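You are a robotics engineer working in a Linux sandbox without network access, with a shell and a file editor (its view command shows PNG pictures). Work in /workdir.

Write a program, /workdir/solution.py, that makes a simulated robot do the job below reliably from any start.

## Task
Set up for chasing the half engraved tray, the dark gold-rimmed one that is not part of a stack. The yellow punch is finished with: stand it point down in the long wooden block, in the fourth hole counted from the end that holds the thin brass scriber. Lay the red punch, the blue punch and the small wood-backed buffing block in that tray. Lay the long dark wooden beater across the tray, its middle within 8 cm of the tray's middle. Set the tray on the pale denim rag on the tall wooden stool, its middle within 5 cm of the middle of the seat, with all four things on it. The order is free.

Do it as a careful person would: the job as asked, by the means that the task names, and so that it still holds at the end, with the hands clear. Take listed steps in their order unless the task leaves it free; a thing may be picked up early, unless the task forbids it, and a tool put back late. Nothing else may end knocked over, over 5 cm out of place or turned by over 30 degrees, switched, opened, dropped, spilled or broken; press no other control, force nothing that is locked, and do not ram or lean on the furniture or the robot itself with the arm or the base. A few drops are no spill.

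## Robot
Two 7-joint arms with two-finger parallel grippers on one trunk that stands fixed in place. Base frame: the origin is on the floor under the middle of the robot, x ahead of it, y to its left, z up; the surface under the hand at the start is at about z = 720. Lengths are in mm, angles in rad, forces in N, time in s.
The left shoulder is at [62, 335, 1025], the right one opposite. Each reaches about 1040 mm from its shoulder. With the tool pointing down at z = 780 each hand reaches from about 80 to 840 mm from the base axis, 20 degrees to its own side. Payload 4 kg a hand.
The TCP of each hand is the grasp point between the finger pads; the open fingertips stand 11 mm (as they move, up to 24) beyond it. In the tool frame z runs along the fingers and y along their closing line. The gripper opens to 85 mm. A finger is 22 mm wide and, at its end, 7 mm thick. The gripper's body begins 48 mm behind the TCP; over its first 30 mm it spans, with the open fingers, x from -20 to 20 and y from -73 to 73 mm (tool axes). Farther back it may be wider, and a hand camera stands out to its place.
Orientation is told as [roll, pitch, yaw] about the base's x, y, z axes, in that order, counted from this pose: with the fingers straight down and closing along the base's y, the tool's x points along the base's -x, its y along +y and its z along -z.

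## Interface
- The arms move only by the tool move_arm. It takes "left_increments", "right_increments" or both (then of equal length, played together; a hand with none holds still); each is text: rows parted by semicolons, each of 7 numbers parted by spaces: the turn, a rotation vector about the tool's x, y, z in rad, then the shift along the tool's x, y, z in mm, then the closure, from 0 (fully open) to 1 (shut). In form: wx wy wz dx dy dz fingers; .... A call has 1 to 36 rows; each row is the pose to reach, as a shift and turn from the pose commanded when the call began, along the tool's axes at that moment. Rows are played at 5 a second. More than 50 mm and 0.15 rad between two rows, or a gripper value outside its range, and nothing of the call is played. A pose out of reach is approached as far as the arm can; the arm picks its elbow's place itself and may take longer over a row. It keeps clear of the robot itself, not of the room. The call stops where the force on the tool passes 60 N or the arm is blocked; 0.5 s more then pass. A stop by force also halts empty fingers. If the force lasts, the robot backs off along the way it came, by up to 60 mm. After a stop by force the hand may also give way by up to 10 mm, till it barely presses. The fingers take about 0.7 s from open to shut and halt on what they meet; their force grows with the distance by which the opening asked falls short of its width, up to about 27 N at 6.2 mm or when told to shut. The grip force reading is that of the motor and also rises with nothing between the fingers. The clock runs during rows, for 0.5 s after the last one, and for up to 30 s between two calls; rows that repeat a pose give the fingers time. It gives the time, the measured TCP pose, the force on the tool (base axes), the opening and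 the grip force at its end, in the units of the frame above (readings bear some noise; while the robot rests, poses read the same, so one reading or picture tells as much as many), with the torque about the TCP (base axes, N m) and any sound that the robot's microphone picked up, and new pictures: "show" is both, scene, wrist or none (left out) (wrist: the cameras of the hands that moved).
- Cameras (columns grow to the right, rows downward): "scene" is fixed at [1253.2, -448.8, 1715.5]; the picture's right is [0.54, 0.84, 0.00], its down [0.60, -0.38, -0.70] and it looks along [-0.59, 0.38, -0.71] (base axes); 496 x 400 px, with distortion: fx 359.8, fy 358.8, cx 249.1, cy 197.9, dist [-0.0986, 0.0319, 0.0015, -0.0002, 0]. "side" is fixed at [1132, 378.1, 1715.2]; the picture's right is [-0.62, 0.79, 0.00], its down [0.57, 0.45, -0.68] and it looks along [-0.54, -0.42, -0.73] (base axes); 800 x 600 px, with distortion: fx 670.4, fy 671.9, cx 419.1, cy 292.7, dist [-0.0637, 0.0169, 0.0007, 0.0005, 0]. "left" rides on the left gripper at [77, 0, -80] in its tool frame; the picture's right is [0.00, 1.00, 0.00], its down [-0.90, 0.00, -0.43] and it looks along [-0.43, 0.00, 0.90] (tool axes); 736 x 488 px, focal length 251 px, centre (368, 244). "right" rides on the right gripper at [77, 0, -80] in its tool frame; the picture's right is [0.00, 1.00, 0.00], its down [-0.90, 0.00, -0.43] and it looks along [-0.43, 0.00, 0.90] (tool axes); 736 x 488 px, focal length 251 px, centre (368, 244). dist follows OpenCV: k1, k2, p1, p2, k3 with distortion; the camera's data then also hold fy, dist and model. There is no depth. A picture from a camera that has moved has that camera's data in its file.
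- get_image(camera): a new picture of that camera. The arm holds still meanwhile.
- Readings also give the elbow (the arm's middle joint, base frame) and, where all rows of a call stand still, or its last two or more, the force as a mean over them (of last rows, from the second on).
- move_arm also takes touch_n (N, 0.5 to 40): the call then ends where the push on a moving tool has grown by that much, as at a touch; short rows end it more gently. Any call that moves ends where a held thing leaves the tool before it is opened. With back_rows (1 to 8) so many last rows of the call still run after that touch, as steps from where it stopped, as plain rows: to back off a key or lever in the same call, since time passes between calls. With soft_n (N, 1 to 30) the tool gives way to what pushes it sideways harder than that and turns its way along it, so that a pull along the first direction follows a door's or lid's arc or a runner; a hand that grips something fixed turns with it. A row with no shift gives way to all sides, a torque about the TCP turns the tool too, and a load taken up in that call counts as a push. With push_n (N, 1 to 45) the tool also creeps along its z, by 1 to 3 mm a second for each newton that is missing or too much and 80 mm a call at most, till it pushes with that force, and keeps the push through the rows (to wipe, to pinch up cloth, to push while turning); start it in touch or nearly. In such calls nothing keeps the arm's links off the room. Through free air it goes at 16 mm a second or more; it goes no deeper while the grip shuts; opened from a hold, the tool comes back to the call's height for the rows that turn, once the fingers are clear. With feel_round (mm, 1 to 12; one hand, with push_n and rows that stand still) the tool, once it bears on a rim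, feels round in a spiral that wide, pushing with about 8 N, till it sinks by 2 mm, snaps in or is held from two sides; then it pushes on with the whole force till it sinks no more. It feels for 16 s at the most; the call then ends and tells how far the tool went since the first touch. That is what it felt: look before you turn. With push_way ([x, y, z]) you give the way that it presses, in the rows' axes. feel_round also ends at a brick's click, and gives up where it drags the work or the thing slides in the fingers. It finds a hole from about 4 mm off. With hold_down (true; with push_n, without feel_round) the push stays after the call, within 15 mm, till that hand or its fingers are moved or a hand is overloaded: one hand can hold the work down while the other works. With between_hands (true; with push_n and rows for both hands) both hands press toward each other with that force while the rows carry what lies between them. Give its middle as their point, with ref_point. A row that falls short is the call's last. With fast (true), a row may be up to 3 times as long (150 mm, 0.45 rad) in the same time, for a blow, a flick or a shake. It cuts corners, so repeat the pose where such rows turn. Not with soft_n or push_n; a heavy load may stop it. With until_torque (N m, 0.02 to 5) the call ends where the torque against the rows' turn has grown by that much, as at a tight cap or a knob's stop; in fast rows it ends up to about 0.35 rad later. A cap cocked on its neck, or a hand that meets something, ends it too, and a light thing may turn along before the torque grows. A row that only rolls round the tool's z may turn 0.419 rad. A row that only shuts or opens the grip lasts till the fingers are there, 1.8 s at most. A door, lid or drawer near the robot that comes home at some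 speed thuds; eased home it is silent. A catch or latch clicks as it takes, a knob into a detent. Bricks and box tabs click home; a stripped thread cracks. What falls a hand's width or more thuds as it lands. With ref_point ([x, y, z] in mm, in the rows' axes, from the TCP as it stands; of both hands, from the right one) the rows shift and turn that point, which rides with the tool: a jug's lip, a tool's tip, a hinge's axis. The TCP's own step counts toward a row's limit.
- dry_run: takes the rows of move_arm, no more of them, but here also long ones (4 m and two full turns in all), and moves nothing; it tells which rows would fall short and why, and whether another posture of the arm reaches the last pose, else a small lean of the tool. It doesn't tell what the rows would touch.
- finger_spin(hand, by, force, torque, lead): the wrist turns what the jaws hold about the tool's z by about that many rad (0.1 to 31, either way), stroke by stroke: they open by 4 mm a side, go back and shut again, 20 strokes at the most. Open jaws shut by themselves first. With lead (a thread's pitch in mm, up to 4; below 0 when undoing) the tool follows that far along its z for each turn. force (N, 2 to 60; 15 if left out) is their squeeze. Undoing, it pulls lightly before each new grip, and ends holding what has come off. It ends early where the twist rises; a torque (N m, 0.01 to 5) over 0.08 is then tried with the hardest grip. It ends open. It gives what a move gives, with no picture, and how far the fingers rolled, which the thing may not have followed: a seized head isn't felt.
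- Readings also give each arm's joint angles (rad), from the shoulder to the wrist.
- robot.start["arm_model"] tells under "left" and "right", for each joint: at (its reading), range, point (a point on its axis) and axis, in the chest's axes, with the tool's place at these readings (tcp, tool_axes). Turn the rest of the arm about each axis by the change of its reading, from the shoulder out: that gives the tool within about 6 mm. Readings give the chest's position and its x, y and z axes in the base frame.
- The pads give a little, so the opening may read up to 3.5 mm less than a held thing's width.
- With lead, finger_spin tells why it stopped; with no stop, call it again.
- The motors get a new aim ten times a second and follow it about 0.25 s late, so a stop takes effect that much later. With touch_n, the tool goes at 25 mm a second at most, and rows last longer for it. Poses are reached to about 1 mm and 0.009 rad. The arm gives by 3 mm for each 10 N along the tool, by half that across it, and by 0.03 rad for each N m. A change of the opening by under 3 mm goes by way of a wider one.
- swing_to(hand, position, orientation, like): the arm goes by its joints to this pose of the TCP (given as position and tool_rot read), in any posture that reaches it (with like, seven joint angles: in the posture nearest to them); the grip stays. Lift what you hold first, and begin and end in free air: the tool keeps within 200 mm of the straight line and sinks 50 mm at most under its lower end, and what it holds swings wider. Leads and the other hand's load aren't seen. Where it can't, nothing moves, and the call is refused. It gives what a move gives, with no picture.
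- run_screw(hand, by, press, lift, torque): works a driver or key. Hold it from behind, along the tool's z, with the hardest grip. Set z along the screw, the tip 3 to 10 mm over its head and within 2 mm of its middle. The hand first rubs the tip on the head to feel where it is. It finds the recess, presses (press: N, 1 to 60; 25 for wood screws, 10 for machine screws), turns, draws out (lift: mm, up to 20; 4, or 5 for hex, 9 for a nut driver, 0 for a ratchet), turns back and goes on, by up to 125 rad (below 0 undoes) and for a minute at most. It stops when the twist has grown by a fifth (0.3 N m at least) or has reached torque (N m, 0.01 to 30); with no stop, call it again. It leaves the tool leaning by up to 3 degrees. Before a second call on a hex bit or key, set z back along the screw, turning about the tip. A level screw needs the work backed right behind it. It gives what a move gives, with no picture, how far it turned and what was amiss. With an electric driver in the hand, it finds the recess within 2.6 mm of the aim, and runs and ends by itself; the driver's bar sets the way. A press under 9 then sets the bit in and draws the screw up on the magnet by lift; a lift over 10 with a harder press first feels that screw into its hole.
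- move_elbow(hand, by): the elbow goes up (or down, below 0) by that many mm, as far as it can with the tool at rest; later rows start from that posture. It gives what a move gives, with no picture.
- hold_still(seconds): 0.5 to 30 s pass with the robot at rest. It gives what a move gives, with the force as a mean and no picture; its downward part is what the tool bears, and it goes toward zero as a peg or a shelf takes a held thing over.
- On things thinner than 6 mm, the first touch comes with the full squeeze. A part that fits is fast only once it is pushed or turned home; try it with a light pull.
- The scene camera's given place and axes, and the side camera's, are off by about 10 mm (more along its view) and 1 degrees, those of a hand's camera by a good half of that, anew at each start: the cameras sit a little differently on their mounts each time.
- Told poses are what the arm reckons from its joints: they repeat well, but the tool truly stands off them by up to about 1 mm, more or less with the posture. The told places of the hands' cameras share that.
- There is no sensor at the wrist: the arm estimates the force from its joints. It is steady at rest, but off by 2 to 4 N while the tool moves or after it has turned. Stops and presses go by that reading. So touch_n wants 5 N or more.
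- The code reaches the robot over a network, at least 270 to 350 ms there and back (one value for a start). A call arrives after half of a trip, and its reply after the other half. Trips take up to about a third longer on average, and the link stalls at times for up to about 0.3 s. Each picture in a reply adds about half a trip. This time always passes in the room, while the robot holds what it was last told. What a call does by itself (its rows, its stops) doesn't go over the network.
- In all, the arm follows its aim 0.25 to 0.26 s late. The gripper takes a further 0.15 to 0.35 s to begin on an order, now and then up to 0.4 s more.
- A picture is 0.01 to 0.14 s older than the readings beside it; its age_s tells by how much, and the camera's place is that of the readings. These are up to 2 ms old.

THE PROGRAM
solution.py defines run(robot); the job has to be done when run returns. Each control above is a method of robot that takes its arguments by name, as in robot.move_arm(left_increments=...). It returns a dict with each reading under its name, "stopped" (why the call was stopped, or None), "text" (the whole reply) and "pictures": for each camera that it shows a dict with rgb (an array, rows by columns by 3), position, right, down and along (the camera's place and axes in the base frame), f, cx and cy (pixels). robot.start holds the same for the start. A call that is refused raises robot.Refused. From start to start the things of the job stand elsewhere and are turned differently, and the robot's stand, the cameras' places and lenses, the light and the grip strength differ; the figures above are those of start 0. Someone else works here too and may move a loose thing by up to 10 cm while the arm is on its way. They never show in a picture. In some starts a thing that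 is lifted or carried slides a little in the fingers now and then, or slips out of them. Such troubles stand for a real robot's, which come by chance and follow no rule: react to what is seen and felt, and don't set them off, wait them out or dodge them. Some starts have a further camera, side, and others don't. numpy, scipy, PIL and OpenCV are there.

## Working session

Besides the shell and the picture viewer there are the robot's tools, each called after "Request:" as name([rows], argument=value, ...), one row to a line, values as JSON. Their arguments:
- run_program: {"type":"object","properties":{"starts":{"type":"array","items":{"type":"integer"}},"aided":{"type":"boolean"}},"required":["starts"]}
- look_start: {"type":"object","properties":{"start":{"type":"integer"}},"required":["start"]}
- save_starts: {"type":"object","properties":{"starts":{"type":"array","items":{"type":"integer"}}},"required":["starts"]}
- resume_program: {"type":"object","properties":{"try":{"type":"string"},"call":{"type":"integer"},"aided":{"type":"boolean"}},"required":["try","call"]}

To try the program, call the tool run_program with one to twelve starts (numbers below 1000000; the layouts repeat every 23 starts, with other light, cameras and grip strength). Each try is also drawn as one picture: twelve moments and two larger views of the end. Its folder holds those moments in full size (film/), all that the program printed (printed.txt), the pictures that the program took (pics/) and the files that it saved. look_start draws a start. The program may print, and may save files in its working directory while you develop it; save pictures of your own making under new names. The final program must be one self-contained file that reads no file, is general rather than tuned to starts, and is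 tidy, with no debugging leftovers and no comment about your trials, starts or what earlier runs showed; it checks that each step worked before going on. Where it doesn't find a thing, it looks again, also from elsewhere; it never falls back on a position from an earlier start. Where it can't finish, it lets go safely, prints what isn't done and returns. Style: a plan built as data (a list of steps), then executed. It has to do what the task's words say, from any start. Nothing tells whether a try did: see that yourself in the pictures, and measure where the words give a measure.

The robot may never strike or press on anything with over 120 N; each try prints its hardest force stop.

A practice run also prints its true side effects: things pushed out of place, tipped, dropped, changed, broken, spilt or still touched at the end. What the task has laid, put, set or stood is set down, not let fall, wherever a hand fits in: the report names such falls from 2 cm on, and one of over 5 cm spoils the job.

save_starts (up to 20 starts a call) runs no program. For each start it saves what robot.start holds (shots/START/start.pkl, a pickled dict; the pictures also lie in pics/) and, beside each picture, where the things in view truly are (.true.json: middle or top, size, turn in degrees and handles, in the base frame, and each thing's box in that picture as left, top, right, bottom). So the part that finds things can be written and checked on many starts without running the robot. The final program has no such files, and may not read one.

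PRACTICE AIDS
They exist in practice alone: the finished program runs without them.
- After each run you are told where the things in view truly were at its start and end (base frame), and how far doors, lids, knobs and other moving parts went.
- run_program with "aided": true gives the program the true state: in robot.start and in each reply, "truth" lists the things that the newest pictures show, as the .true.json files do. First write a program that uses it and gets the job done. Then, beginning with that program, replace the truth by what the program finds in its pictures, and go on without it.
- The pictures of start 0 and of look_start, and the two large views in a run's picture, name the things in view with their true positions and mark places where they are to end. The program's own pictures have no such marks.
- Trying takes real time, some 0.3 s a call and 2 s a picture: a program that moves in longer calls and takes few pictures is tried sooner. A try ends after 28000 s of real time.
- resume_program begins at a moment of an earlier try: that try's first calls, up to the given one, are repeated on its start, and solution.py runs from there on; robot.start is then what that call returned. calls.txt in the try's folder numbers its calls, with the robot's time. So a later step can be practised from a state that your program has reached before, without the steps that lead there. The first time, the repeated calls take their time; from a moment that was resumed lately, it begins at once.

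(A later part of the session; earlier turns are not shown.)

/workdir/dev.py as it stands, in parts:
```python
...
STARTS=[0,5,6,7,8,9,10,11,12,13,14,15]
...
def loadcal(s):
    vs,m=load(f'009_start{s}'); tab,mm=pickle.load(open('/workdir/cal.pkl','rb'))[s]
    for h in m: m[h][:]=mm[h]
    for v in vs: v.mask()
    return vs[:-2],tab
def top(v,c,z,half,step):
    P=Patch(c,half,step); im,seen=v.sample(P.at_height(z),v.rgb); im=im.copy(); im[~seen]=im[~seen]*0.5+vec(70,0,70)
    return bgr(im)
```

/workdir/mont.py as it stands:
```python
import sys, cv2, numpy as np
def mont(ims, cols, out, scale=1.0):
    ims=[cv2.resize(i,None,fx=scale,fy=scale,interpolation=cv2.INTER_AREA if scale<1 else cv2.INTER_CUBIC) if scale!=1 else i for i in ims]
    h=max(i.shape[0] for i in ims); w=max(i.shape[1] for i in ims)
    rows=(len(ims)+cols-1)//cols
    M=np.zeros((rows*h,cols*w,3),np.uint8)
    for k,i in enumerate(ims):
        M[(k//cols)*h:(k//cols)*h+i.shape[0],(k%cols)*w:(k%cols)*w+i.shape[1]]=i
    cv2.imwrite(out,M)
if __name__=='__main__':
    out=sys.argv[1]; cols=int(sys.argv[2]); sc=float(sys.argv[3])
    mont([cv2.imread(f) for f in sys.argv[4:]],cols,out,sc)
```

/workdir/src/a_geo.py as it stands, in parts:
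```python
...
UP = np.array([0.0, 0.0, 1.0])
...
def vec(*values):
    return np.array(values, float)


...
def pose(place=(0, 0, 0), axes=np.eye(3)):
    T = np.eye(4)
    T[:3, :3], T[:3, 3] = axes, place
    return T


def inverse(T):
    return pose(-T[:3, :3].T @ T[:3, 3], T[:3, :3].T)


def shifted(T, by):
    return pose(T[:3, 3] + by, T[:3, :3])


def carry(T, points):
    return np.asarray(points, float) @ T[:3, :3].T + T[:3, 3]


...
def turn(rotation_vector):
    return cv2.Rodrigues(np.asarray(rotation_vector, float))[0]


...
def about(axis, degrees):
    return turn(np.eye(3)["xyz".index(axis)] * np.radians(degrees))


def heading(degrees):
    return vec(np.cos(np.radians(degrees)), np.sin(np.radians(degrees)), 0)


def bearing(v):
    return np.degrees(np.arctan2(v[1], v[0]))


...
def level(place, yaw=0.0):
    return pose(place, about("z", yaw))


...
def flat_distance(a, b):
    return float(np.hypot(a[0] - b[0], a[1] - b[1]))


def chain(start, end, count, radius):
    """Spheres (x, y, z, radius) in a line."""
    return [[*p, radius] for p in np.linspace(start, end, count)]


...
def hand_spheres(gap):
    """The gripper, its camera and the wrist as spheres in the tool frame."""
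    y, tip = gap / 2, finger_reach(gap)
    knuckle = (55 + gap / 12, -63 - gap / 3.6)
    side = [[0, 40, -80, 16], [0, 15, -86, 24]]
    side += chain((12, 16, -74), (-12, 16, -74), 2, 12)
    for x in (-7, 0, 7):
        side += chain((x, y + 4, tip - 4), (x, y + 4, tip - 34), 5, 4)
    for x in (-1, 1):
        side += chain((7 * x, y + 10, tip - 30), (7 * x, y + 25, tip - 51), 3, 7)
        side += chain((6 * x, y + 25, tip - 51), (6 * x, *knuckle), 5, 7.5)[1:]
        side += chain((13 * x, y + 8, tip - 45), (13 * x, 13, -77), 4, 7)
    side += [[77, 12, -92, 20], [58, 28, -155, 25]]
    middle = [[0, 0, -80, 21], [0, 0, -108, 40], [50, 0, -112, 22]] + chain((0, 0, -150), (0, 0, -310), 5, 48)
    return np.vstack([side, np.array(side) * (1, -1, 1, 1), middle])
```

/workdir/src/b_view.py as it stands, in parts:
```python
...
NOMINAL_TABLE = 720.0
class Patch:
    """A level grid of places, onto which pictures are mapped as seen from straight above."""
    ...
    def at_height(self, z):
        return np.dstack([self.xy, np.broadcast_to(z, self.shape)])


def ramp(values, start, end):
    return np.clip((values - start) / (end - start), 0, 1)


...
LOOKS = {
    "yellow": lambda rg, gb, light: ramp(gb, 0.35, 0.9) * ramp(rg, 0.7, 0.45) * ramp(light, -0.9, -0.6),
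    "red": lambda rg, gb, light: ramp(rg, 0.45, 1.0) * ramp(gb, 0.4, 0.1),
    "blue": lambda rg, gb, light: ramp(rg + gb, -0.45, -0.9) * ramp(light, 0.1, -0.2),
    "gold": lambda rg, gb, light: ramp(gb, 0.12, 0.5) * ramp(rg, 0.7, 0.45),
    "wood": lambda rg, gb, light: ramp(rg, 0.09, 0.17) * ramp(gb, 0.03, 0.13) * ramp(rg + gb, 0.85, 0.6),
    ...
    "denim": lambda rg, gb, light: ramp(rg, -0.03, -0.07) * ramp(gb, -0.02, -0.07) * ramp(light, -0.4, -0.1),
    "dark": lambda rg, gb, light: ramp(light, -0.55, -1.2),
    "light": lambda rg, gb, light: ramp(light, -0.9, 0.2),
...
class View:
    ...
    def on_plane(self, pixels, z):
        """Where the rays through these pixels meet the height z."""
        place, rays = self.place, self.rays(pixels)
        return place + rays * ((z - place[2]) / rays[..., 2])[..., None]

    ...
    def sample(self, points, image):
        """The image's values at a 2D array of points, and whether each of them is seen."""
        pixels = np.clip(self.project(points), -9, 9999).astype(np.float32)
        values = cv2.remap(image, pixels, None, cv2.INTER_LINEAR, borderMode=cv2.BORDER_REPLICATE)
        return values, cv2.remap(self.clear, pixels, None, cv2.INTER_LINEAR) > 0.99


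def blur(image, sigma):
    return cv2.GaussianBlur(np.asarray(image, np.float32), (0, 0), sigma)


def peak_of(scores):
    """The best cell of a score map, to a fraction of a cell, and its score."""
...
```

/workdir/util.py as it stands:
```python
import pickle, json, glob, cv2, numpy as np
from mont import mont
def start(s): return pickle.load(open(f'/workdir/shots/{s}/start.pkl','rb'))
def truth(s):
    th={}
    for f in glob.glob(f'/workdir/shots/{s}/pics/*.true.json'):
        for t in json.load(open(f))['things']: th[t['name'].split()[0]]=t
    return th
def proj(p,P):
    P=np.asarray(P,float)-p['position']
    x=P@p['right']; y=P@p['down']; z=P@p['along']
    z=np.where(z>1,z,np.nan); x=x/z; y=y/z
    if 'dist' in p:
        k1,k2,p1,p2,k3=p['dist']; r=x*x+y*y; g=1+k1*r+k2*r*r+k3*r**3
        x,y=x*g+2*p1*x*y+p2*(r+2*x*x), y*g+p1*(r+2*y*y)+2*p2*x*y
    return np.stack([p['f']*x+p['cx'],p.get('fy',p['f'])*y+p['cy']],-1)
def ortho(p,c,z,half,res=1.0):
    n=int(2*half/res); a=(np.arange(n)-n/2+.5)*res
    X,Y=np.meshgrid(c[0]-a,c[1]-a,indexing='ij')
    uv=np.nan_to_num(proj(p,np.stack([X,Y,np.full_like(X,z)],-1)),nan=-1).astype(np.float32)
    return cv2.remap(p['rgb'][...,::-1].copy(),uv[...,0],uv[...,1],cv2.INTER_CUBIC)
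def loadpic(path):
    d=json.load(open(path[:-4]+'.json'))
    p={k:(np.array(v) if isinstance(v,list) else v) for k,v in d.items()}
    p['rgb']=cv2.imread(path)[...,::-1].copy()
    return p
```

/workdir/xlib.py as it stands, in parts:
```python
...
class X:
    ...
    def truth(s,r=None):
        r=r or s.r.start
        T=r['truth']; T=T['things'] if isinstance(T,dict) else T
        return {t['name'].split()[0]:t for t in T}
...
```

View /workdir/v/m.png

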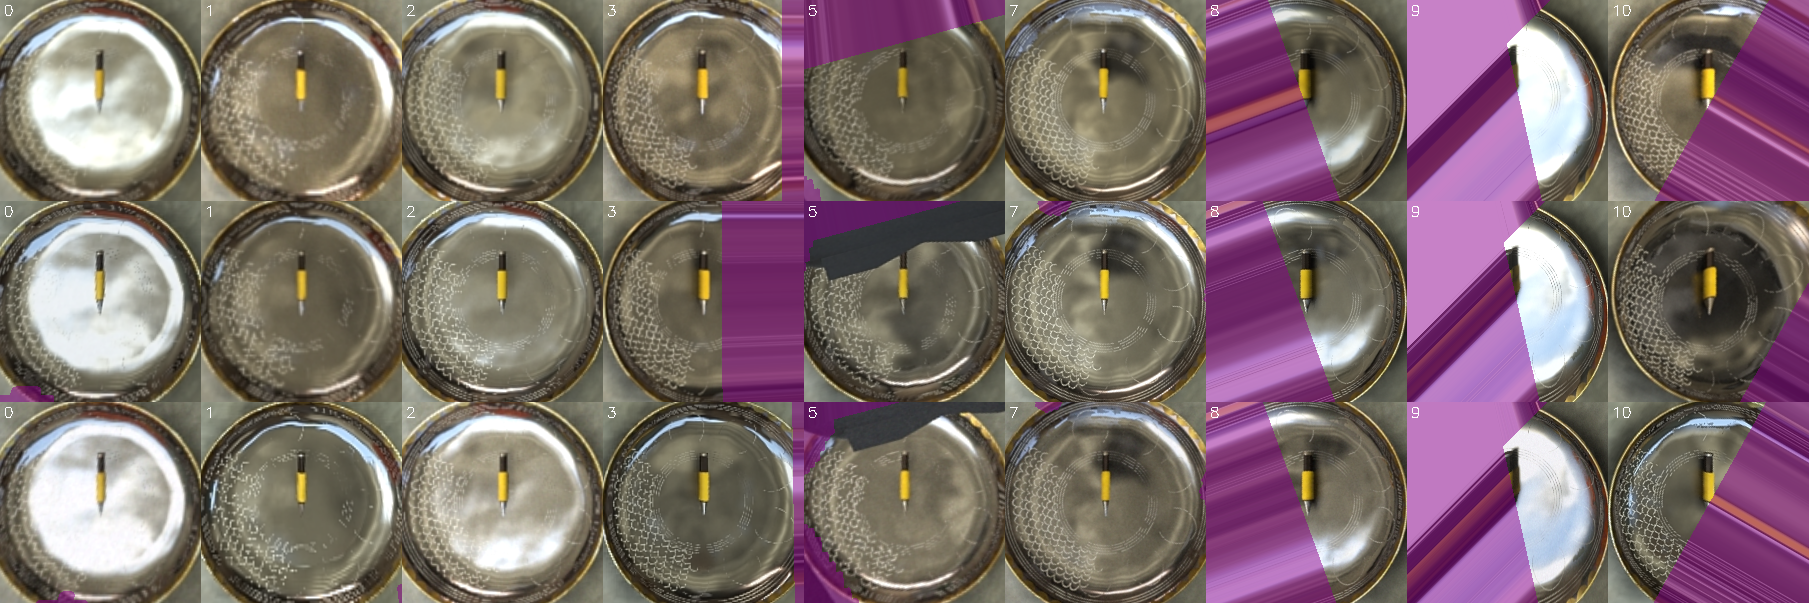

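View /workdir/v/m2.png

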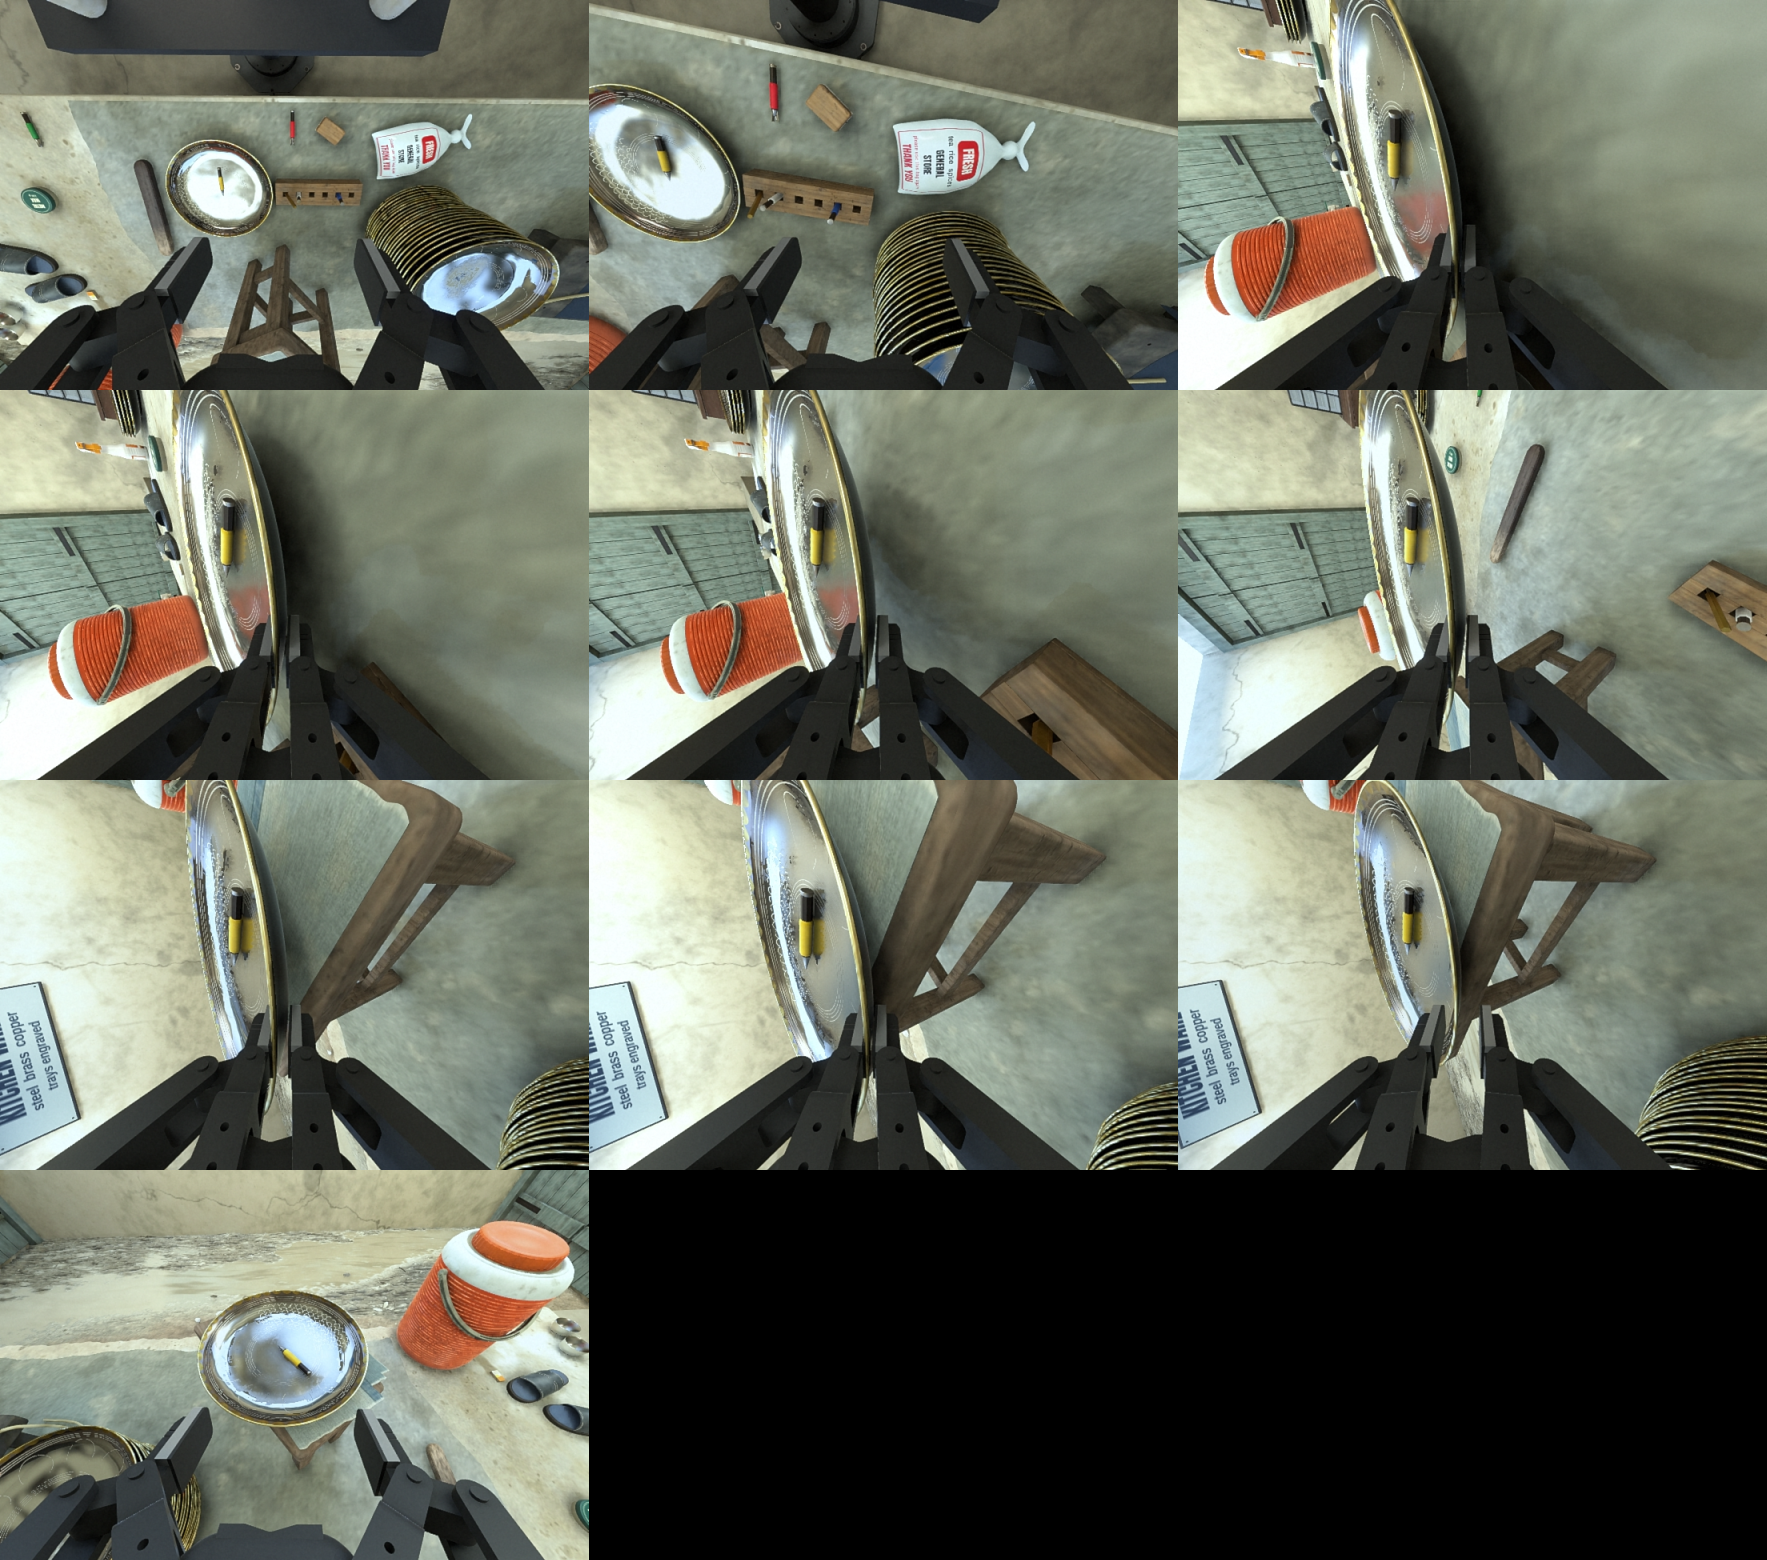

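```bash
cd /workdir; python - <<'E'
s=open('src/a_geo.py').read()
s=s.replace("    side += chain((12, 16, -74), (-12, 16, -74), 2, 12)\n","    side += chain((16, 22, -78), (-16, 22, -78), 2, 14)\n")
s=s.replace("middle = [[0, 0, -80, 21], [0, 0, -108, 40],","middle = [[16, 0, -78, 15], [-16, 0, -78, 15], [0, 0, -108, 40],")
open('src/a_geo.py','w').write(s)
E
cat > src/c_find.py <<'E'
# ------------------------------------------------------------------ the things
# A thing's frame has its origin in the middle, x along its length (toward a punch's point) and z up.

YELLOW, RED, BLUE = "yellow punch", "red punch", "blue punch"
BUFFER, BEATER, TRAY, BLOCK, SEAT = "buffing block", "beater", "tray", "punch block", "seat"
PUNCHES = (YELLOW, RED, BLUE)

HOLES = np.linspace(-100, 100, 6)       # along the block, from the scriber's end
HOLE_DEPTH = 34.0
TRAY_RADIUS, TRAY_FLOOR_RADIUS = 161.0, 105.0
TRAY_PROFILE = ((0, 105, 127, 152, 161), (-10, -10, -5, 16, 21))     # radius, height of the inner face


def area(xs, ys, z=0.0):
    return np.array([(x, y, z) for x in xs for y in ys], float)


def span(half, step):
    return np.linspace(-half, half, int(2 * half / step) + 1)


def outline(half_x, half_y, offsets, step, z=0.0):
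    """Points along a rectangle's sides, moved outward by each of the offsets."""
    sides = [area(span(half_x, step), (-half_y - d, half_y + d), z) for d in offsets]
    ends = [area((-half_x - d, half_x + d), span(half_y, step), z) for d in offsets]
    return np.vstack(sides + ends)


def rings(radii, z, count=72):
    return np.array([heading(a) * r + UP * z for r in radii for a in np.arange(count) * 360 / count])


def spheres(points, radius):
    return np.column_stack([points, np.full(len(points), radius)])


@dataclass(frozen=True)
class Kind:
    half: tuple         # half of the length, width and height
    cues: tuple         # (look, points in the thing's frame, weight); the first one marks the thing
    body: np.ndarray    # spheres that fill it
    least: float = 0.5  # the lowest score at which it counts as seen


def punch_kind(colour):
    sleeve = span(20, 2.5) + 3.5
    return Kind((48, 6.5, 6.5), (
        (colour, area(sleeve, span(5.5, 1.3)), 1.0),
        (colour, area(sleeve, (-10.5, -9, -7.5, 7.5, 9, 10.5)), -0.6),
        (colour, area((-24, -22, -20, 27, 29, 31), (-4, 0, 4)), -0.4),
        ("light", area(range(-42, -22, 3), (-2.5, 0, 2.5)), -0.35),
        ("light", area(range(29, 42, 2), (-1.5, 0, 1.5)), 0.25),
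    ), spheres(area(span(42, 7), [0]), 6.3), least=0.4)


def around_holes(points):
    return np.vstack([points + (x, 0, 0) for x in HOLES])


KINDS = {
    YELLOW: punch_kind("yellow"),
    RED: punch_kind("red"),
    BLUE: punch_kind("blue"),
    BUFFER: Kind((35, 22.5, 17), (
        ("wood", area(span(33, 4), span(21, 3), 8), 1.0),
        ("wood", outline(35, 22.5, (2, 5, 8), 5, 8), -1.0),
    ), spheres(np.vstack([area(span(26, 13), span(13.5, 13), z) for z in (-8, 8)]), 9)),
    BEATER: Kind((179, 23.5, 15), (
        ("brown", area(span(168, 8), span(20, 5), 3), 1.0),
        ("brown", area(span(165, 10), (-33, -29, -26, 26, 29, 33), 3), -0.6),
        ("brown", area((-192, -187, -182, 182, 187, 192), (-10, 0, 10), 3), -0.2),
        ("brown", area((-176, -171, -166, 166, 171, 176), (-10, 0, 10), 3), 0.2),
        ("dark", area(span(168, 12), (-10, 10), 3), -0.5),
    ), spheres(area(span(164, 14), (-9, 9)), 14.5), least=0.6),
    BLOCK: Kind((130, 36, 21), (
        ("wood", area(span(126, 9), (-33, -25, -15, 15, 25, 33), 21), 0.6),
        ("wood", outline(130, 36, (3, 7), 8, 21), -0.3),
        ("dark", around_holes(outline(6, 6, (1.5, 0, -3), 4, 21)), 0.8),
        ("dark", around_holes(outline(6, 6, (3.5, 5), 4, 21)), -0.8),
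    ), np.empty((0, 4)), least=0.6),
    TRAY: Kind((161, 161, 21), (
        ("gold", np.vstack([rings([155], 17), rings([157.5], 19), rings([160], 20)]), 1.0),
        ("gold", rings((163, 165), 20), -0.7),
        ("gold", rings((144, 148), 11), -0.3),
    ), np.vstack([spheres(rings([r], z, 48), 8) for r, z in ((153, 13), (122, -3), (85, -12.5))]), least=0.3),
    SEAT: Kind((180, 115, 0), (
        ("seat", area(span(174, 14), span(109, 12)), 1.0),
        ("seat", outline(170, 105, (0, 6), 12), 0.5),
        ("brown", outline(180, 115, (4, 12), 12), -1.0),
        ("brown", area(span(174, 14), span(109, 12)), 0.5),
    ), np.empty((0, 4)), least=1.2),
}


def standing(T):
    return T[2, 0] < -0.7


def upright(place, facing):
    """The frame of a punch that stands point down, its z toward the bearing `facing`."""
    return pose(place, about("z", facing) @ about("y", 90))


def box_distance(T, half):
    def distance(points):
        out = np.abs(carry(inverse(T), points)) - half
        return np.linalg.norm(np.maximum(out, 0), axis=-1) + np.minimum(out.max(axis=-1), 0)
    return distance


def post_distance(centre, radius, top):
    """Distance to something round that reaches up to top(r) at the radius r."""
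    def distance(points):
        r = np.linalg.norm(points[..., :2] - centre[:2], axis=-1)
        out, above = r - radius, points[..., 2] - top(r)
        return np.hypot(np.maximum(out, 0), np.maximum(above, 0)) + np.minimum(np.maximum(out, above), 0)
    return distance


class Scene:
    """Where things are believed to be."""

    def __init__(self):
        self.table = NOMINAL_TABLE
        self.poses = {}
        self.seen_from = {}     # how far away the camera was at the sighting that is kept
        self.stacks = []        # (x, y, top) of the stacks of trays
        self.tools = []         # frames, in the block's frame, of the other tools that stand in it

    def place(self, name):
        return self.poses[name][:3, 3]

    def hole(self, number):
        """The middle of a hole's mouth, counted from 1 at the scriber's end."""
        return carry(self.poses[BLOCK], (HOLES[number - 1], 0, KINDS[BLOCK].half[2]))

    def ground(self, name, xy):
        """The height of what the named thing could lie on at these places."""
        points = np.concatenate([xy, np.zeros_like(xy[..., :1])], axis=-1)
        height = np.full(xy.shape[:-1], self.table)
        supports = {TRAY: [SEAT], BLOCK: [], BUFFER: [SEAT, TRAY], BEATER: [SEAT, TRAY]}
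        for support in supports.get(name, [BLOCK, SEAT, TRAY]):
            if support in self.poses:
                T, half = self.poses[support], KINDS[support].half
                local = carry(inverse(T), points)
                if support == TRAY:
                    r = np.linalg.norm(local[..., :2], axis=-1)
                    height = np.where(r < TRAY_RADIUS + 2, T[2, 3] + np.interp(r, *TRAY_PROFILE), height)
                else:
                    height = np.where((np.abs(local[..., :2]) < half[:2]).all(axis=-1), T[2, 3] + half[2], height)
        return height

    def resting(self, name, spots):
        """The poses in which the thing would lie at these spots (x, y, yaw)."""
        length, _, thickness = KINDS[name].half
        along = np.linspace(0.1, 1, 30) * (length - 4 if name not in (TRAY, BLOCK) else 1)
        ahead = np.column_stack([np.cos(np.radians(spots[:, 2])), np.sin(np.radians(spots[:, 2]))])
        props = []
        for side in (-1, 1):
            heights = self.ground(name, spots[:, None, :2] + side * along[:, None] * ahead[:, None])
            props.append((along[np.argmax(heights + 1e-3 * along, axis=1)], heights.max(axis=1)))
        (back, low), (front, high) = props
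        slope = np.clip((high - low) / (back + front), -0.6, 0.6)
        poses = levels(spots, low + slope * back + thickness)
        poses[:, :3, :3] = poses[:, :3, :3] @ Rotation.from_rotvec(np.outer(-np.arctan(slope), (0, 1, 0))).as_matrix()
        return poses

    def obstacles(self):
        """Distance functions of everything that is known to stand in the way, by name."""
        found = {"table": lambda points: points[..., 2] - self.table}
        for name, T in self.poses.items():
            if name == TRAY:
                found[name] = post_distance(T[:3, 3], TRAY_RADIUS, lambda r, z=T[2, 3]: z + np.interp(r, *TRAY_PROFILE))
            elif name == SEAT:
                found[name] = box_distance(shifted(T, -400 * UP), (205, 175, 400))
            else:
                found[name] = box_distance(T, KINDS[name].half)
        for i, tool in enumerate(self.tools):
            found[f"tool {i}"] = box_distance(self.poses[BLOCK] @ tool, (45, 7, 7))
        for i, stack in enumerate(self.stacks):
            found[f"stack {i}"] = post_distance(stack, TRAY_RADIUS + 25, lambda r, z=stack[2]: z + 15)
        return found


# ------------------------------------------------------------------ finding things

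def levels(spots, heights):
    poses = np.tile(np.eye(4), (len(spots), 1, 1))
    poses[:, :3, :3] = Rotation.from_rotvec(np.outer(np.radians(spots[:, 2]), UP)).as_matrix()
    poses[:, :2, 3], poses[:, 2, 3] = spots[:, :2], heights
    return poses


def scores(cues, poses, views):
    """How well the cues fit the views at each of the poses. What is mostly hidden scores less."""
    total, visible = 0.0, None
    for look, points, weight in cues:
        places = np.einsum("mij,nj->mni", poses[:, :3, :3], points) + poses[:, None, :3, 3]
        samples = [view.sample(places, view.look(look)) for view in views]
        count = sum(seen.sum(axis=1) for _, seen in samples)
        total = total + weight * sum((values * seen).sum(axis=1) for values, seen in samples) / np.maximum(count, 1)
        if visible is None:
            visible = np.any([seen for _, seen in samples], axis=0).mean(axis=1)
    return total * ramp(visible, 0.3, 0.6)


def climb(score, start, steps, rounds=40):
    """A pattern search for the best score near start."""
    moves = np.array(list(itertools.product(*[(0, -1, 1) if s else (0,) for s in steps]))) * steps
    best, scale = np.array(start, float), 1.0
    for _ in range(rounds):
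        tried = score(best + scale * moves)
        pick = int(np.argmax(tried))
        best = best + scale * moves[pick]
        scale *= 0.5 if pick == 0 else 1.0
        if scale < 0.04:
            break
    return best, float(tried[pick])


def look_map(views, look, points):
    """A look, averaged over the views that see each of the points."""
    samples = [view.sample(points, view.look(look)) for view in views]
    return (sum(values * seen for values, seen in samples) / np.maximum(sum(seen for _, seen in samples), 1)).astype(np.float32)


def summits(values, patch, count, apart):
    """The places of the highest local maxima of a map."""
    cells = np.argwhere((values == ndimage.maximum_filter(values, int(apart / patch.step) | 1)) & (values > 0.08))
    return patch.place(cells[np.argsort(-values[tuple(cells.T)])[:count]])


def rim_map(views, patch, z):
    """For each place, how much of a gold rim goes round it at the height z."""
    n = int(TRAY_RADIUS / patch.step) + 2
    ring = ramp(np.abs(np.hypot(*(np.indices((2 * n + 1,) * 2) - n)) * patch.step - 157), 4 + patch.step, 3)
    return cv2.filter2D(look_map(views, "gold", patch.at_height(z)), -1, ring / ring.sum(), borderType=cv2.BORDER_CONSTANT)


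def find_lying(scene, name, views, near, reach):
    """The best fit (pose, score) for a thing that lies within reach of the place near."""
    kind = KINDS[name]
    patch = Patch(near, np.add(reach, kind.half[0]), 3.0 if name in PUNCHES else 4.0)
    if name == TRAY:
        supports = {scene.table, scene.place(SEAT)[2] if SEAT in scene.poses else scene.table}
        likely = np.max([rim_map(views, patch, z + 40) for z in supports], axis=0)
    else:
        lift = kind.half[2] + kind.cues[0][1][0, 2]
        likely = blur(look_map(views, kind.cues[0][0], patch.at_height(scene.ground(name, patch.xy) + lift)),
                      0.8 * kind.half[1] / patch.step)
    yaws = [0] if name == TRAY else np.arange(0, 360 if name in PUNCHES else 180, 6 if kind.half[0] > 100 else 15)
    spots = np.array([(*xy, yaw) for xy in summits(likely, patch, 25, 30) for yaw in yaws]).reshape(-1, 3)
    if not len(spots):
        return None, 0.0

    def score(tried):
        inside = (np.abs(tried[:, :2] - near[:2]) < reach).all(axis=1)
        return scores(kind.cues, scene.resting(name, tried), views) - 0.5 * ~inside

    first = score(spots).reshape(-1, len(yaws))
    seeds = spots.reshape(-1, len(yaws), 3)[np.arange(len(first)), first.argmax(axis=1)]
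    step = 3.0 if name in PUNCHES or name == TRAY else 8.0
    steps = (step, step, 0 if name == TRAY else np.degrees(step / kind.half[0]))
    spot, best = max((climb(score, seeds[i], steps) for i in np.argsort(-first.max(axis=1))[:4]), key=lambda fit: fit[1])
    return scene.resting(name, spot[None])[0], best


def find_standing(scene, name, views):
    """The best fit (pose, score) for a punch that stands in one of the block's holes."""
    cues = [(look, points[points[:, 0] < 8], weight) for look, points, weight in KINDS[name].cues[:4]]
    fits = []
    for number in range(1, len(HOLES) + 1):
        point = scene.hole(number) - HOLE_DEPTH * UP

        def leaned(leans, view):
            frame = upright((0, 0, 48), bearing(view.place - point))
            return np.array([pose(point, turn(np.radians([*lean, 0]))) @ frame for lean in leans])

        def score(leans):
            return sum(scores(cues, leaned(leans, v), [v]) for v in views) / len(views) - 0.002 * (leans ** 2).sum(axis=1)

        lean, best = climb(score, (0, 0), (2, 2), rounds=8)
        fits.append((leaned([lean], views[0])[0], best))
    return max(fits, key=lambda fit: fit[1])


def find(scene, name, views, near, reach):
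    """The pose of a thing that the views show near that place, or None."""
    T, score = find_lying(scene, name, views, near, reach)
    if name in PUNCHES and BLOCK in scene.poses and flat_distance(scene.place(BLOCK), near) < np.max(reach) + 130:
        T, score = max((T, score), find_standing(scene, name, views), key=lambda fit: fit[1])
    find.score = score
    return T if score > KINDS[name].least else None


def read_block(scene, views):
    """Points the block's frame away from the scriber's end and notes the other tools in it.
    False if the scriber cannot be told in these views."""
    def tool_in(x, lean):
        return pose((x, 0, 21 - HOLE_DEPTH), turn(np.radians([*lean, 0]))) @ upright((0, 0, 79), 0)

    leans = [lean for lean in itertools.product(range(-21, 22, 3), repeat=2) if np.hypot(*lean) < 23]
    shaft = area(span(35, 5), [0])
    ends = []
    for x in (HOLES[0], HOLES[-1]):
        frames = np.array([tool_in(x, lean) for lean in leans])
        brass = [scores([("brass", shaft, 1.0)], scene.poses[BLOCK] @ frames, [view]) for view in views]
        agreed = np.mean(brass, axis=0)
        ends.append((agreed.max(), frames[agreed.argmax()]))
    read_block.ends = [e[0] for e in ends]
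    (weak, _), (strong, scriber) = sorted(ends, key=lambda end: end[0])
    if strong < 0.25 or strong < 1.6 * weak:
        return False
    if scriber[0, 3] > 0:
        scene.poses[BLOCK], scriber = scene.poses[BLOCK] @ level((0, 0, 0), 180), level((0, 0, 0), 180) @ scriber
    scene.tools = [scriber]
    for number in range(2, len(HOLES) + 1):
        mouth = level(scene.hole(number), bearing(scene.poses[BLOCK][:3, 0]))[None]
        empty = max(scores([("dark", area(span(5, 2), span(5, 2)), 1.0)], mouth, [view])[0] for view in views)
        known = any(flat_distance(scene.place(n), mouth[0, :3, 3]) < 15 for n in PUNCHES if n in scene.poses)
        read_block.ends.append(empty)
        if empty < 0.7 and not known:
            scene.tools.append(upright((HOLES[number - 1], 0, 39), 0))
    return True


def find_stacks(scene, views):
    """The tall stacks of trays, as (x, y, top)."""
    patch, rims = Patch((600, 0), (550, 1100), 6.0), []
    for z in np.arange(scene.table + 100, scene.table + 450, 7):
        cell, score = peak_of(rim_map(views, patch, z))
        rims.append((score, *patch.place(cell), z))
    find_stacks.rims = rims
    stacks = []
    for score, *place in reversed(rims):
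        if score > 0.3 and all(flat_distance(place, other) > TRAY_RADIUS for other in stacks):
            stacks.append(vec(*place))
    return stacks


def find_seat(scene, views):
    """The top of the stool: its height from the denim rag in stereo, its outline from the bare wood."""
    best, frame = KINDS[SEAT].least, None
    for view in views:
        denim = cv2.erode((view.look("denim") * view.clear > 0.7).astype(np.uint8), np.ones((7, 7), np.uint8))
        count, labels, stats, _ = cv2.connectedComponentsWithStats(denim)
        for label in sorted(range(1, count), key=lambda i: -stats[i, cv2.CC_STAT_AREA])[:2]:
            blob = cv2.dilate((labels == label).astype(np.uint8), np.ones((13, 13), np.uint8))
            rows, columns = np.nonzero(blob)
            pixels = np.column_stack([columns, rows])[None, ::1 + len(rows) // 3000]
            own = view.grey[pixels[..., 1], pixels[..., 0]]

            def agreement(z):
                samples = [v.sample(view.on_plane(pixels, z), v.grey) for v in views if v is not view]
                return np.mean([np.corrcoef(own[seen], grey[seen])[0, 1] if seen.mean() > 0.4 else 0 for grey, seen in samples])

            z = max(np.arange(scene.table + 150, view.place[2] - 100, 4.0), key=agreement)
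            z = max(z + np.arange(-4, 4, 0.5), key=agreement)
            middle = view.on_plane(pixels, z)[0].mean(axis=0)
            if agreement(z) < 0.5:
                continue

            def score(spots):
                return scores(KINDS[SEAT].cues, levels(spots, z), views)

            spots = np.array(list(itertools.product(middle[0] + span(90, 45), middle[1] + span(90, 45), range(0, 180, 15))), float)
            spot, fit = max((climb(score, spots[i], (16, 16, 6)) for i in np.argsort(-score(spots))[:3]), key=lambda f: f[1])
            if fit > best:
                best, frame = fit, levels(spot[None], z)[0]
    find_seat.score = best
    return frame


E
python - <<'E'
s=open('/workdir/src/b_view.py').read()
s=s.replace('''    "dark": lambda''','''    "seat": lambda *colour: LOOKS["denim"](*colour) + LOOKS["brown"](*colour),
    "brass": lambda rg, gb, light: ramp(gb, 0.3, 0.55) * ramp(rg, 0.7, 0.45),
    "dark": lambda''')
open('/workdir/src/b_view.py','w').write(s)
E
cat > t6.py <<'E'
from dev import *
def err(T,t,sym=180):
    if T is None: return 'NONE'
    d=T[:3,3]-vec(*t['centre']); y=(bearing(T[:3,0])-t['yaw']+sym/2)%sym-sym/2
    return '(%.1f %.1f %.1f|%.0f)'%(*d,y)
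for s in STARTS:
    vs,tab=loadcal(s); T=truth(s); sc=Scene(); sc.table=tab; C=vec(*T['half']['centre'])
    T['block']=dict(centre=C+(0,300,0),yaw=90); T['yellow']['yaw']=0
    t=time.time(); sv=vs[:6]; o=[]
    S=find_seat(sc,vs[4:6]); o.append('seat '+err(S,dict(centre=C+(402,222,335),yaw=28))+'%.2f'%find_seat.score); sc.poses[SEAT]=S
    st=find_stacks(sc,sv); o.append('stacks '+str([a-(C[0],C[1],0) for a in st]))
    for n,k in ((TRAY,'half'),(BLOCK,'block'),(YELLOW,'yellow'),(RED,'red'),(BLUE,'blue'),(BUFFER,'felt'),(BEATER,'wooden')):
        F=find(sc,n,sv[:4],vec(560,0),vec(380,750)); o.append(n[:4]+err(F,T[k],360 if n in PUNCHES else 180)+'%.2f'%find.score)
        if F is not None: sc.poses[n]=F
    ok=read_block(sc,sv[:4]); o.append('%s %s'%(ok,np.array(read_block.ends)))
    print(s,'%.1fs'%(time.time()-t),*o); o=[]
    for n,k,i in ((TRAY,'half',7),(BLOCK,'block',8),(BLOCK,'block',9),(YELLOW,'yellow',7),(RED,'red',9),(BLUE,'blue',8),(BLUE,'blue',9),(BUFFER,'felt',9),(BEATER,'wooden',10)):
        F=find(sc,n,[vs[i]],vec(*T[k]['centre']),130); o.append(n[:4]+err(F,T[k],360 if n in PUNCHES else 180)+'%.2f'%find.score)
    print('     ',*o)
print(np.array(find_stacks.rims)[::2]-(0,C[0],C[1],0))
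E
python t6.py
```

```text
0 5.1s seat (0.4 28.0 -2.0|9)1.23 stacks [array([ 137.21,  638.27, 1002.  ])] trayNONE0.29 punc(0.0 0.0 -0.0|-0)0.72 yell(3.6 -1.2 -10.5|1)0.59 red (0.1 0.2 0.5|-0)0.85 blueNONE0.35 buff(0.5 0.5 -0.0|1)0.87 beat(1.5 0.0 -0.0|0)0.98 True [0.59 0.17 0.02 0.92 0.9  0.48 0.9 ]
      tray(-0.8 1.9 -0.0|-90)0.60 punc(0.0 1.0 -0.0|-0)1.09 puncNONE0.38 yell(0.2 0.6 -10.5|-1)1.06 red (-0.2 1.1 0.5|0)1.13 blue(-0.7 -1.3 -0.0|150)0.68 blue(10.7 8.1 -7.5|-57)0.82 buff(-0.5 2.0 -0.0|0)0.92 beat(2.0 -0.5 -0.0|0)1.17
5 4.7s seat (-6.2 22.3 -1.1|4)1.25 stacks [array([ 140.15,  634.32, 1002.95])] trayNONE0.27 punc(0.5 -1.5 0.9|-0)0.73 yell(1.9 -0.9 -9.6|5)0.53 red (-0.1 -0.6 1.4|-0)0.88 blueNONE0.25 buff(0.5 -0.5 0.9|0)0.84 beat(0.0 -1.5 0.9|0)0.92 True [0.61 0.21 0.01 0.89 0.9  0.48 0.92]
      tray(-2.1 -1.3 0.9|-90)0.55 punc(0.5 -1.0 0.9|-0)1.10 puncNONE0.32 yell(-2.1 -2.6 -9.6|-2)1.08 red (-0.8 -1.9 1.4|0)1.13 blue(0.5 -3.4 0.9|174)0.69 blue(-1.6 -3.8 0.8|135)0.74 buff(-0.5 -1.5 0.9|-0)0.83 beat(0.5 -1.5 0.9|0)1.13
6 4.7s seat (11.1 19.5 -3.7|9)1.22 stacks [array([ 133.35,  627.  , 1008.85])] trayNONE0.26 punc(-0.5 -0.5 -0.2|-0)0.72 yell(2.2 -0.6 -10.7|3)0.52 red (-0.9 -0.1 0.3|-1)0.84 blueNONE0.27 buff(-0.5 0.0 -0.2|1)0.85 beat(1.0 0.0 -0.2|-1)0.87 True [0.58 0.22 0.02 0.85 0.84 0.51 0.86]
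      tray(-1.5 1.5 -0.2|-90)0.52 punc(-0.5 0.0 -0.2|-0)1.05 punc(-1.0 40.0 -0.2|-1)0.68 yell(-1.5 0.2 -10.7|-2)1.06 red (-0.4 0.9 0.3|-0)1.12 blue(-1.5 -2.2 -0.2|148)0.66 blue(-1.8 -0.8 -0.2|104)0.73 buff(-0.5 1.0 -0.2|-0)0.89 beat(0.5 -0.5 -0.2|-0)1.17
7 4.2s seat (6.5 23.9 -3.4|10)1.25 stacks [array([141.79, 646.3 , 994.56])] trayNONE0.25 punc(-1.5 1.0 -0.4|-0)0.73 yell(0.9 0.1 -10.9|-0)0.58 red (-1.4 1.0 0.1|-0)0.88 blueNONE0.30 buff(-1.0 0.0 -0.4|0)0.84 beat(-1.0 1.5 -0.4|-0)1.01 True [0.66 0.22 0.02 0.91 0.9  0.54 0.91]
      tray(-1.9 3.2 -0.4|-90)0.52 punc(-1.0 1.5 -0.4|-0)1.02 punc(-1.0 41.0 -0.4|-0)0.76 yell(-1.1 1.9 -10.9|-2)1.06 red (-0.4 1.7 0.1|-0)1.14 blue(-2.1 -0.9 -0.5|162)0.70 blue(-2.3 -0.0 -0.5|141)0.80 buff(-1.5 1.0 -0.4|13)0.68 beat(-0.5 1.5 -0.4|-0)1.12
8 4.7s seat (-0.6 20.6 -2.3|8)1.24 stacks [array([ 138.35,  635.14, 1003.24])] trayNONE0.25 punc(-1.5 -1.0 1.2|-0)0.70 yell(1.1 -0.5 -9.3|4)0.55 red (-1.4 -0.6 1.7|0)0.86 blueNONE0.26 buff(-0.5 -1.0 1.2|1)0.87 beat(0.5 -1.5 1.2|0)1.08 True [0.56 0.21 0.02 0.85 0.84 0.55 0.84]
      tray(-1.7 0.8 1.2|-90)0.50 punc(-1.0 -0.5 1.2|-0)1.02 punc(-1.5 39.5 1.2|-0)0.69 yell(-0.9 -0.9 -9.3|-2)1.07 red (-0.8 0.4 1.7|-0)1.12 blue(-2.3 -2.6 1.2|146)0.61 blue(9.8 7.1 -6.3|-55)0.81 buff(-0.5 0.0 1.2|1)0.89 beat(0.0 -1.5 1.2|-0)1.17
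9 5.3s seat (21.5 7.8 -2.9|9)1.21 stacks [array([ 138.19,  635.7 , 1003.58])] trayNONE0.30 punc(-0.5 -0.5 1.6|-0)0.77 yell(1.1 -0.2 -8.9|4)0.52 red (-1.4 0.1 2.1|0)0.89 blueNONE0.36 buff(0.0 -0.5 1.6|-1)0.79 beat(-2.5 0.0 1.6|-0)1.03 True [0.67 0.3  0.04 0.93 0.93 0.61 0.93]
      tray(-2.2 -0.4 1.6|-90)0.57 punc(-1.5 -0.5 1.6|-0)1.11 punc(-1.5 39.0 1.6|-0)0.77 yell(-1.1 -1.1 -8.9|-2)1.06 red (-0.9 0.0 2.1|0)1.11 blue(-2.4 -2.1 1.5|130)0.68 blue(-2.5 -1.9 1.5|124)0.79 buff(0.0 -7.5 1.6|0)0.68 beat(0.0 -1.0 1.6|-0)1.15
10 4.8s seat (10.3 13.8 -0.7|7)1.22 stacks [array([ 137.86,  636.99, 1002.81])] trayNONE0.26 punc(1.5 0.0 0.8|-0)0.69 yell(4.6 -0.4 -9.7|1)0.45 red (0.9 0.7 1.3|-0)0.84 blueNONE0.28 buff(2.0 0.0 0.8|-0)0.79 beat(0.5 -1.5 0.8|0)0.93 True [0.59 0.19 0.01 0.85 0.86 0.71 0.84]
      tray(0.9 1.1 0.8|-90)0.55 punc(1.5 1.0 0.8|-0)1.05 punc(1.5 40.5 0.8|-0)0.71 yell(0.8 0.2 -9.7|-2)1.05 red (1.3 0.9 1.3|1)1.12 blue(0.3 -1.0 0.8|130)0.67 blue(0.1 -0.8 0.8|120)0.70 buff(3.0 2.0 0.8|-0)0.74 beat(1.0 -1.5 0.8|0)1.13
11 4.7s seat (6.6 20.6 -2.2|10)1.25 stacks [array([ 136.6 ,  634.72, 1003.33])] tray(-2.7 2.2 1.3|-90)0.30 punc(-2.0 -1.0 1.3|-0)0.74 yell(-1.5 0.3 1.8|-1)0.84 red (-1.8 -0.5 1.8|0)0.89 blueNONE0.31 buff(-1.0 -0.5 1.3|1)0.84 beat(-1.0 0.5 1.3|-0)1.00 True [0.64 0.27 0.02 0.91 0.91 0.57 0.9 ]
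      tray(-2.7 0.4 1.3|-90)0.54 punc(-1.5 -0.5 1.3|-0)1.05 puncNONE0.44 yell(-1.7 -0.4 1.8|-2)1.07 red (-1.3 0.0 1.8|0)1.14 blue(-2.2 -2.7 1.3|173)0.68 blue(-3.0 -2.5 1.3|144)0.79 buff(-1.0 -0.5 1.3|1)0.82 beat(-0.5 0.5 1.3|-0)1.16
12 4.6s seat (16.6 10.5 -0.7|9)1.21 stacks [array([ 137.32,  638.51, 1003.76])] trayNONE0.28 punc(0.0 0.5 1.8|-0)0.69 yell(3.6 0.6 -8.7|4)0.55 red (0.3 1.1 2.3|0)0.81 blueNONE0.31 buff(1.0 1.0 1.8|1)0.84 beat(1.5 0.0 1.8|0)1.03 True [0.58 0.19 0.   0.87 0.87 0.54 0.89]
      tray(-1.1 1.9 1.8|-90)0.52 punc(-0.5 1.5 1.8|-0)1.09 punc(-0.5 40.5 1.8|0)0.73 yell(-0.6 0.6 -8.7|-2)1.06 red (-0.6 1.3 2.3|0)1.12 blue(-1.5 -0.9 1.7|127)0.65 blue(-0.9 0.1 1.7|110)0.80 buff(1.0 2.5 1.8|3)0.85 beat(1.0 0.0 1.8|0)1.12
13 5.1s seat (20.3 7.4 -3.0|9)1.20 stacks [array([ 133.77,  624.93, 1009.54])] trayNONE0.29 punc(-1.5 -1.0 0.5|-0)0.74 yell(0.9 0.0 -10.0|5)0.55 red (-2.0 -0.6 1.0|0)0.88 blueNONE0.34 buff(-0.5 -1.0 0.5|1)0.81 beat(-2.0 -2.0 0.5|0)0.93 True [0.66 0.22 0.01 0.88 0.87 0.63 0.88]
      tray(-1.9 0.2 0.5|-90)0.55 punc(-1.0 -0.5 0.5|-0)1.09 puncNONE0.44 yell(-1.7 -0.8 -10.0|-1)1.05 red (-1.3 -0.4 1.0|0)1.09 blue(-2.8 -2.3 0.5|135)0.66 blue(9.0 6.8 -7.0|-56)0.86 buff(-1.0 0.0 0.5|-1)0.82 beat(-96.5 -48.0 0.5|-0)0.75
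14 4.9s seat (4.5 18.4 -4.9|2)1.27 stacks [array([ 139.97,  640.34, 1001.11])] trayNONE0.28 punc(0.0 1.5 -0.9|-0)0.73 yell(4.0 0.4 -11.4|4)0.51 red (-0.1 1.3 -0.4|0)0.88 blueNONE0.35 buff(0.5 1.5 -0.9|1)0.85 beat(2.0 0.5 -0.9|0)1.08 True [0.62 0.25 0.01 0.9  0.91 0.64 0.93]
      tray(0.4 1.9 -0.9|-90)0.57 punc(0.5 1.5 -0.9|-0)1.08 puncNONE0.42 yell(0.0 1.5 -11.4|-3)1.05 red (1.1 0.8 -0.4|0)1.13 blue(-0.7 0.0 -0.9|147)0.67 blue(0.9 0.2 -0.9|-153)0.82 buff(2.0 2.5 -0.9|0)0.89 beat(2.0 -0.5 -0.9|0)1.17
15 5.1s seat (10.1 19.3 -3.7|9)1.20 stacks [array([ 137.85,  634.84, 1002.28])] trayNONE0.25 punc(-1.5 -0.5 0.3|-0)0.74 yell(-0.4 -0.4 -10.2|4)0.61 red (-2.2 -0.1 0.8|0)0.88 blueNONE0.29 buff(-1.5 0.0 0.3|1)0.86 beat(-2.5 -1.0 0.3|0)1.01 True [0.65 0.25 0.01 0.93 0.93 0.61 0.93]
      tray(-2.9 0.2 0.3|-90)0.59 punc(-1.0 -0.5 0.3|-0)1.08 punc(-1.5 -0.5 0.3|-0)0.93 yell(-2.2 -0.9 -10.2|-2)1.06 red (-0.8 -0.2 0.8|0)1.13 blue(-2.1 -2.2 0.2|153)0.66 blue(9.9 6.8 -7.2|-55)0.81 buff(0.0 2.0 0.3|0)0.78 beat(-1.0 -2.5 0.3|-0)1.13
[[   0.34  132.64  623.78  820.28]
 [   0.33  132.16  618.97  834.28]
 [   0.3   138.22  637.69  848.28]
 [   0.28  135.44  625.35  862.28]
 [   0.27  132.36  615.37  876.28]
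 [   0.27  143.88  655.    890.28]
 [   0.27  137.89  640.19  904.28]
 [   0.27  136.46  632.12  918.28]
 [   0.25  135.97  626.53  932.28]
 [   0.24  131.76  614.52  946.28]
 [   0.23  159.47  685.09  960.28]
 [   0.27  152.55  669.69  974.28]
 [   0.35  146.18  654.13  988.28]
 [   0.31  137.85  634.84 1002.28]
 [   0.25  130.11  614.2  1016.28]
 [   0.21  124.    604.67 1030.28]
 [   0.18  117.72  589.66 1044.28]
 [   0.17   90.51  525.73 1058.28]
 [   0.18   81.22  502.57 1072.28]
 [   0.18   72.34  476.71 1086.28]
 [   0.16   66.75  458.   1100.28]
 [   0.14   47.13  410.42 1114.28]
 [   0.14   40.44  398.52 1128.28]
 [   0.13    1.7   289.78 1142.28]
 [   0.13   -0.62  286.57 1156.28]
 [   0.14   -4.    281.24 1170.28]]
```

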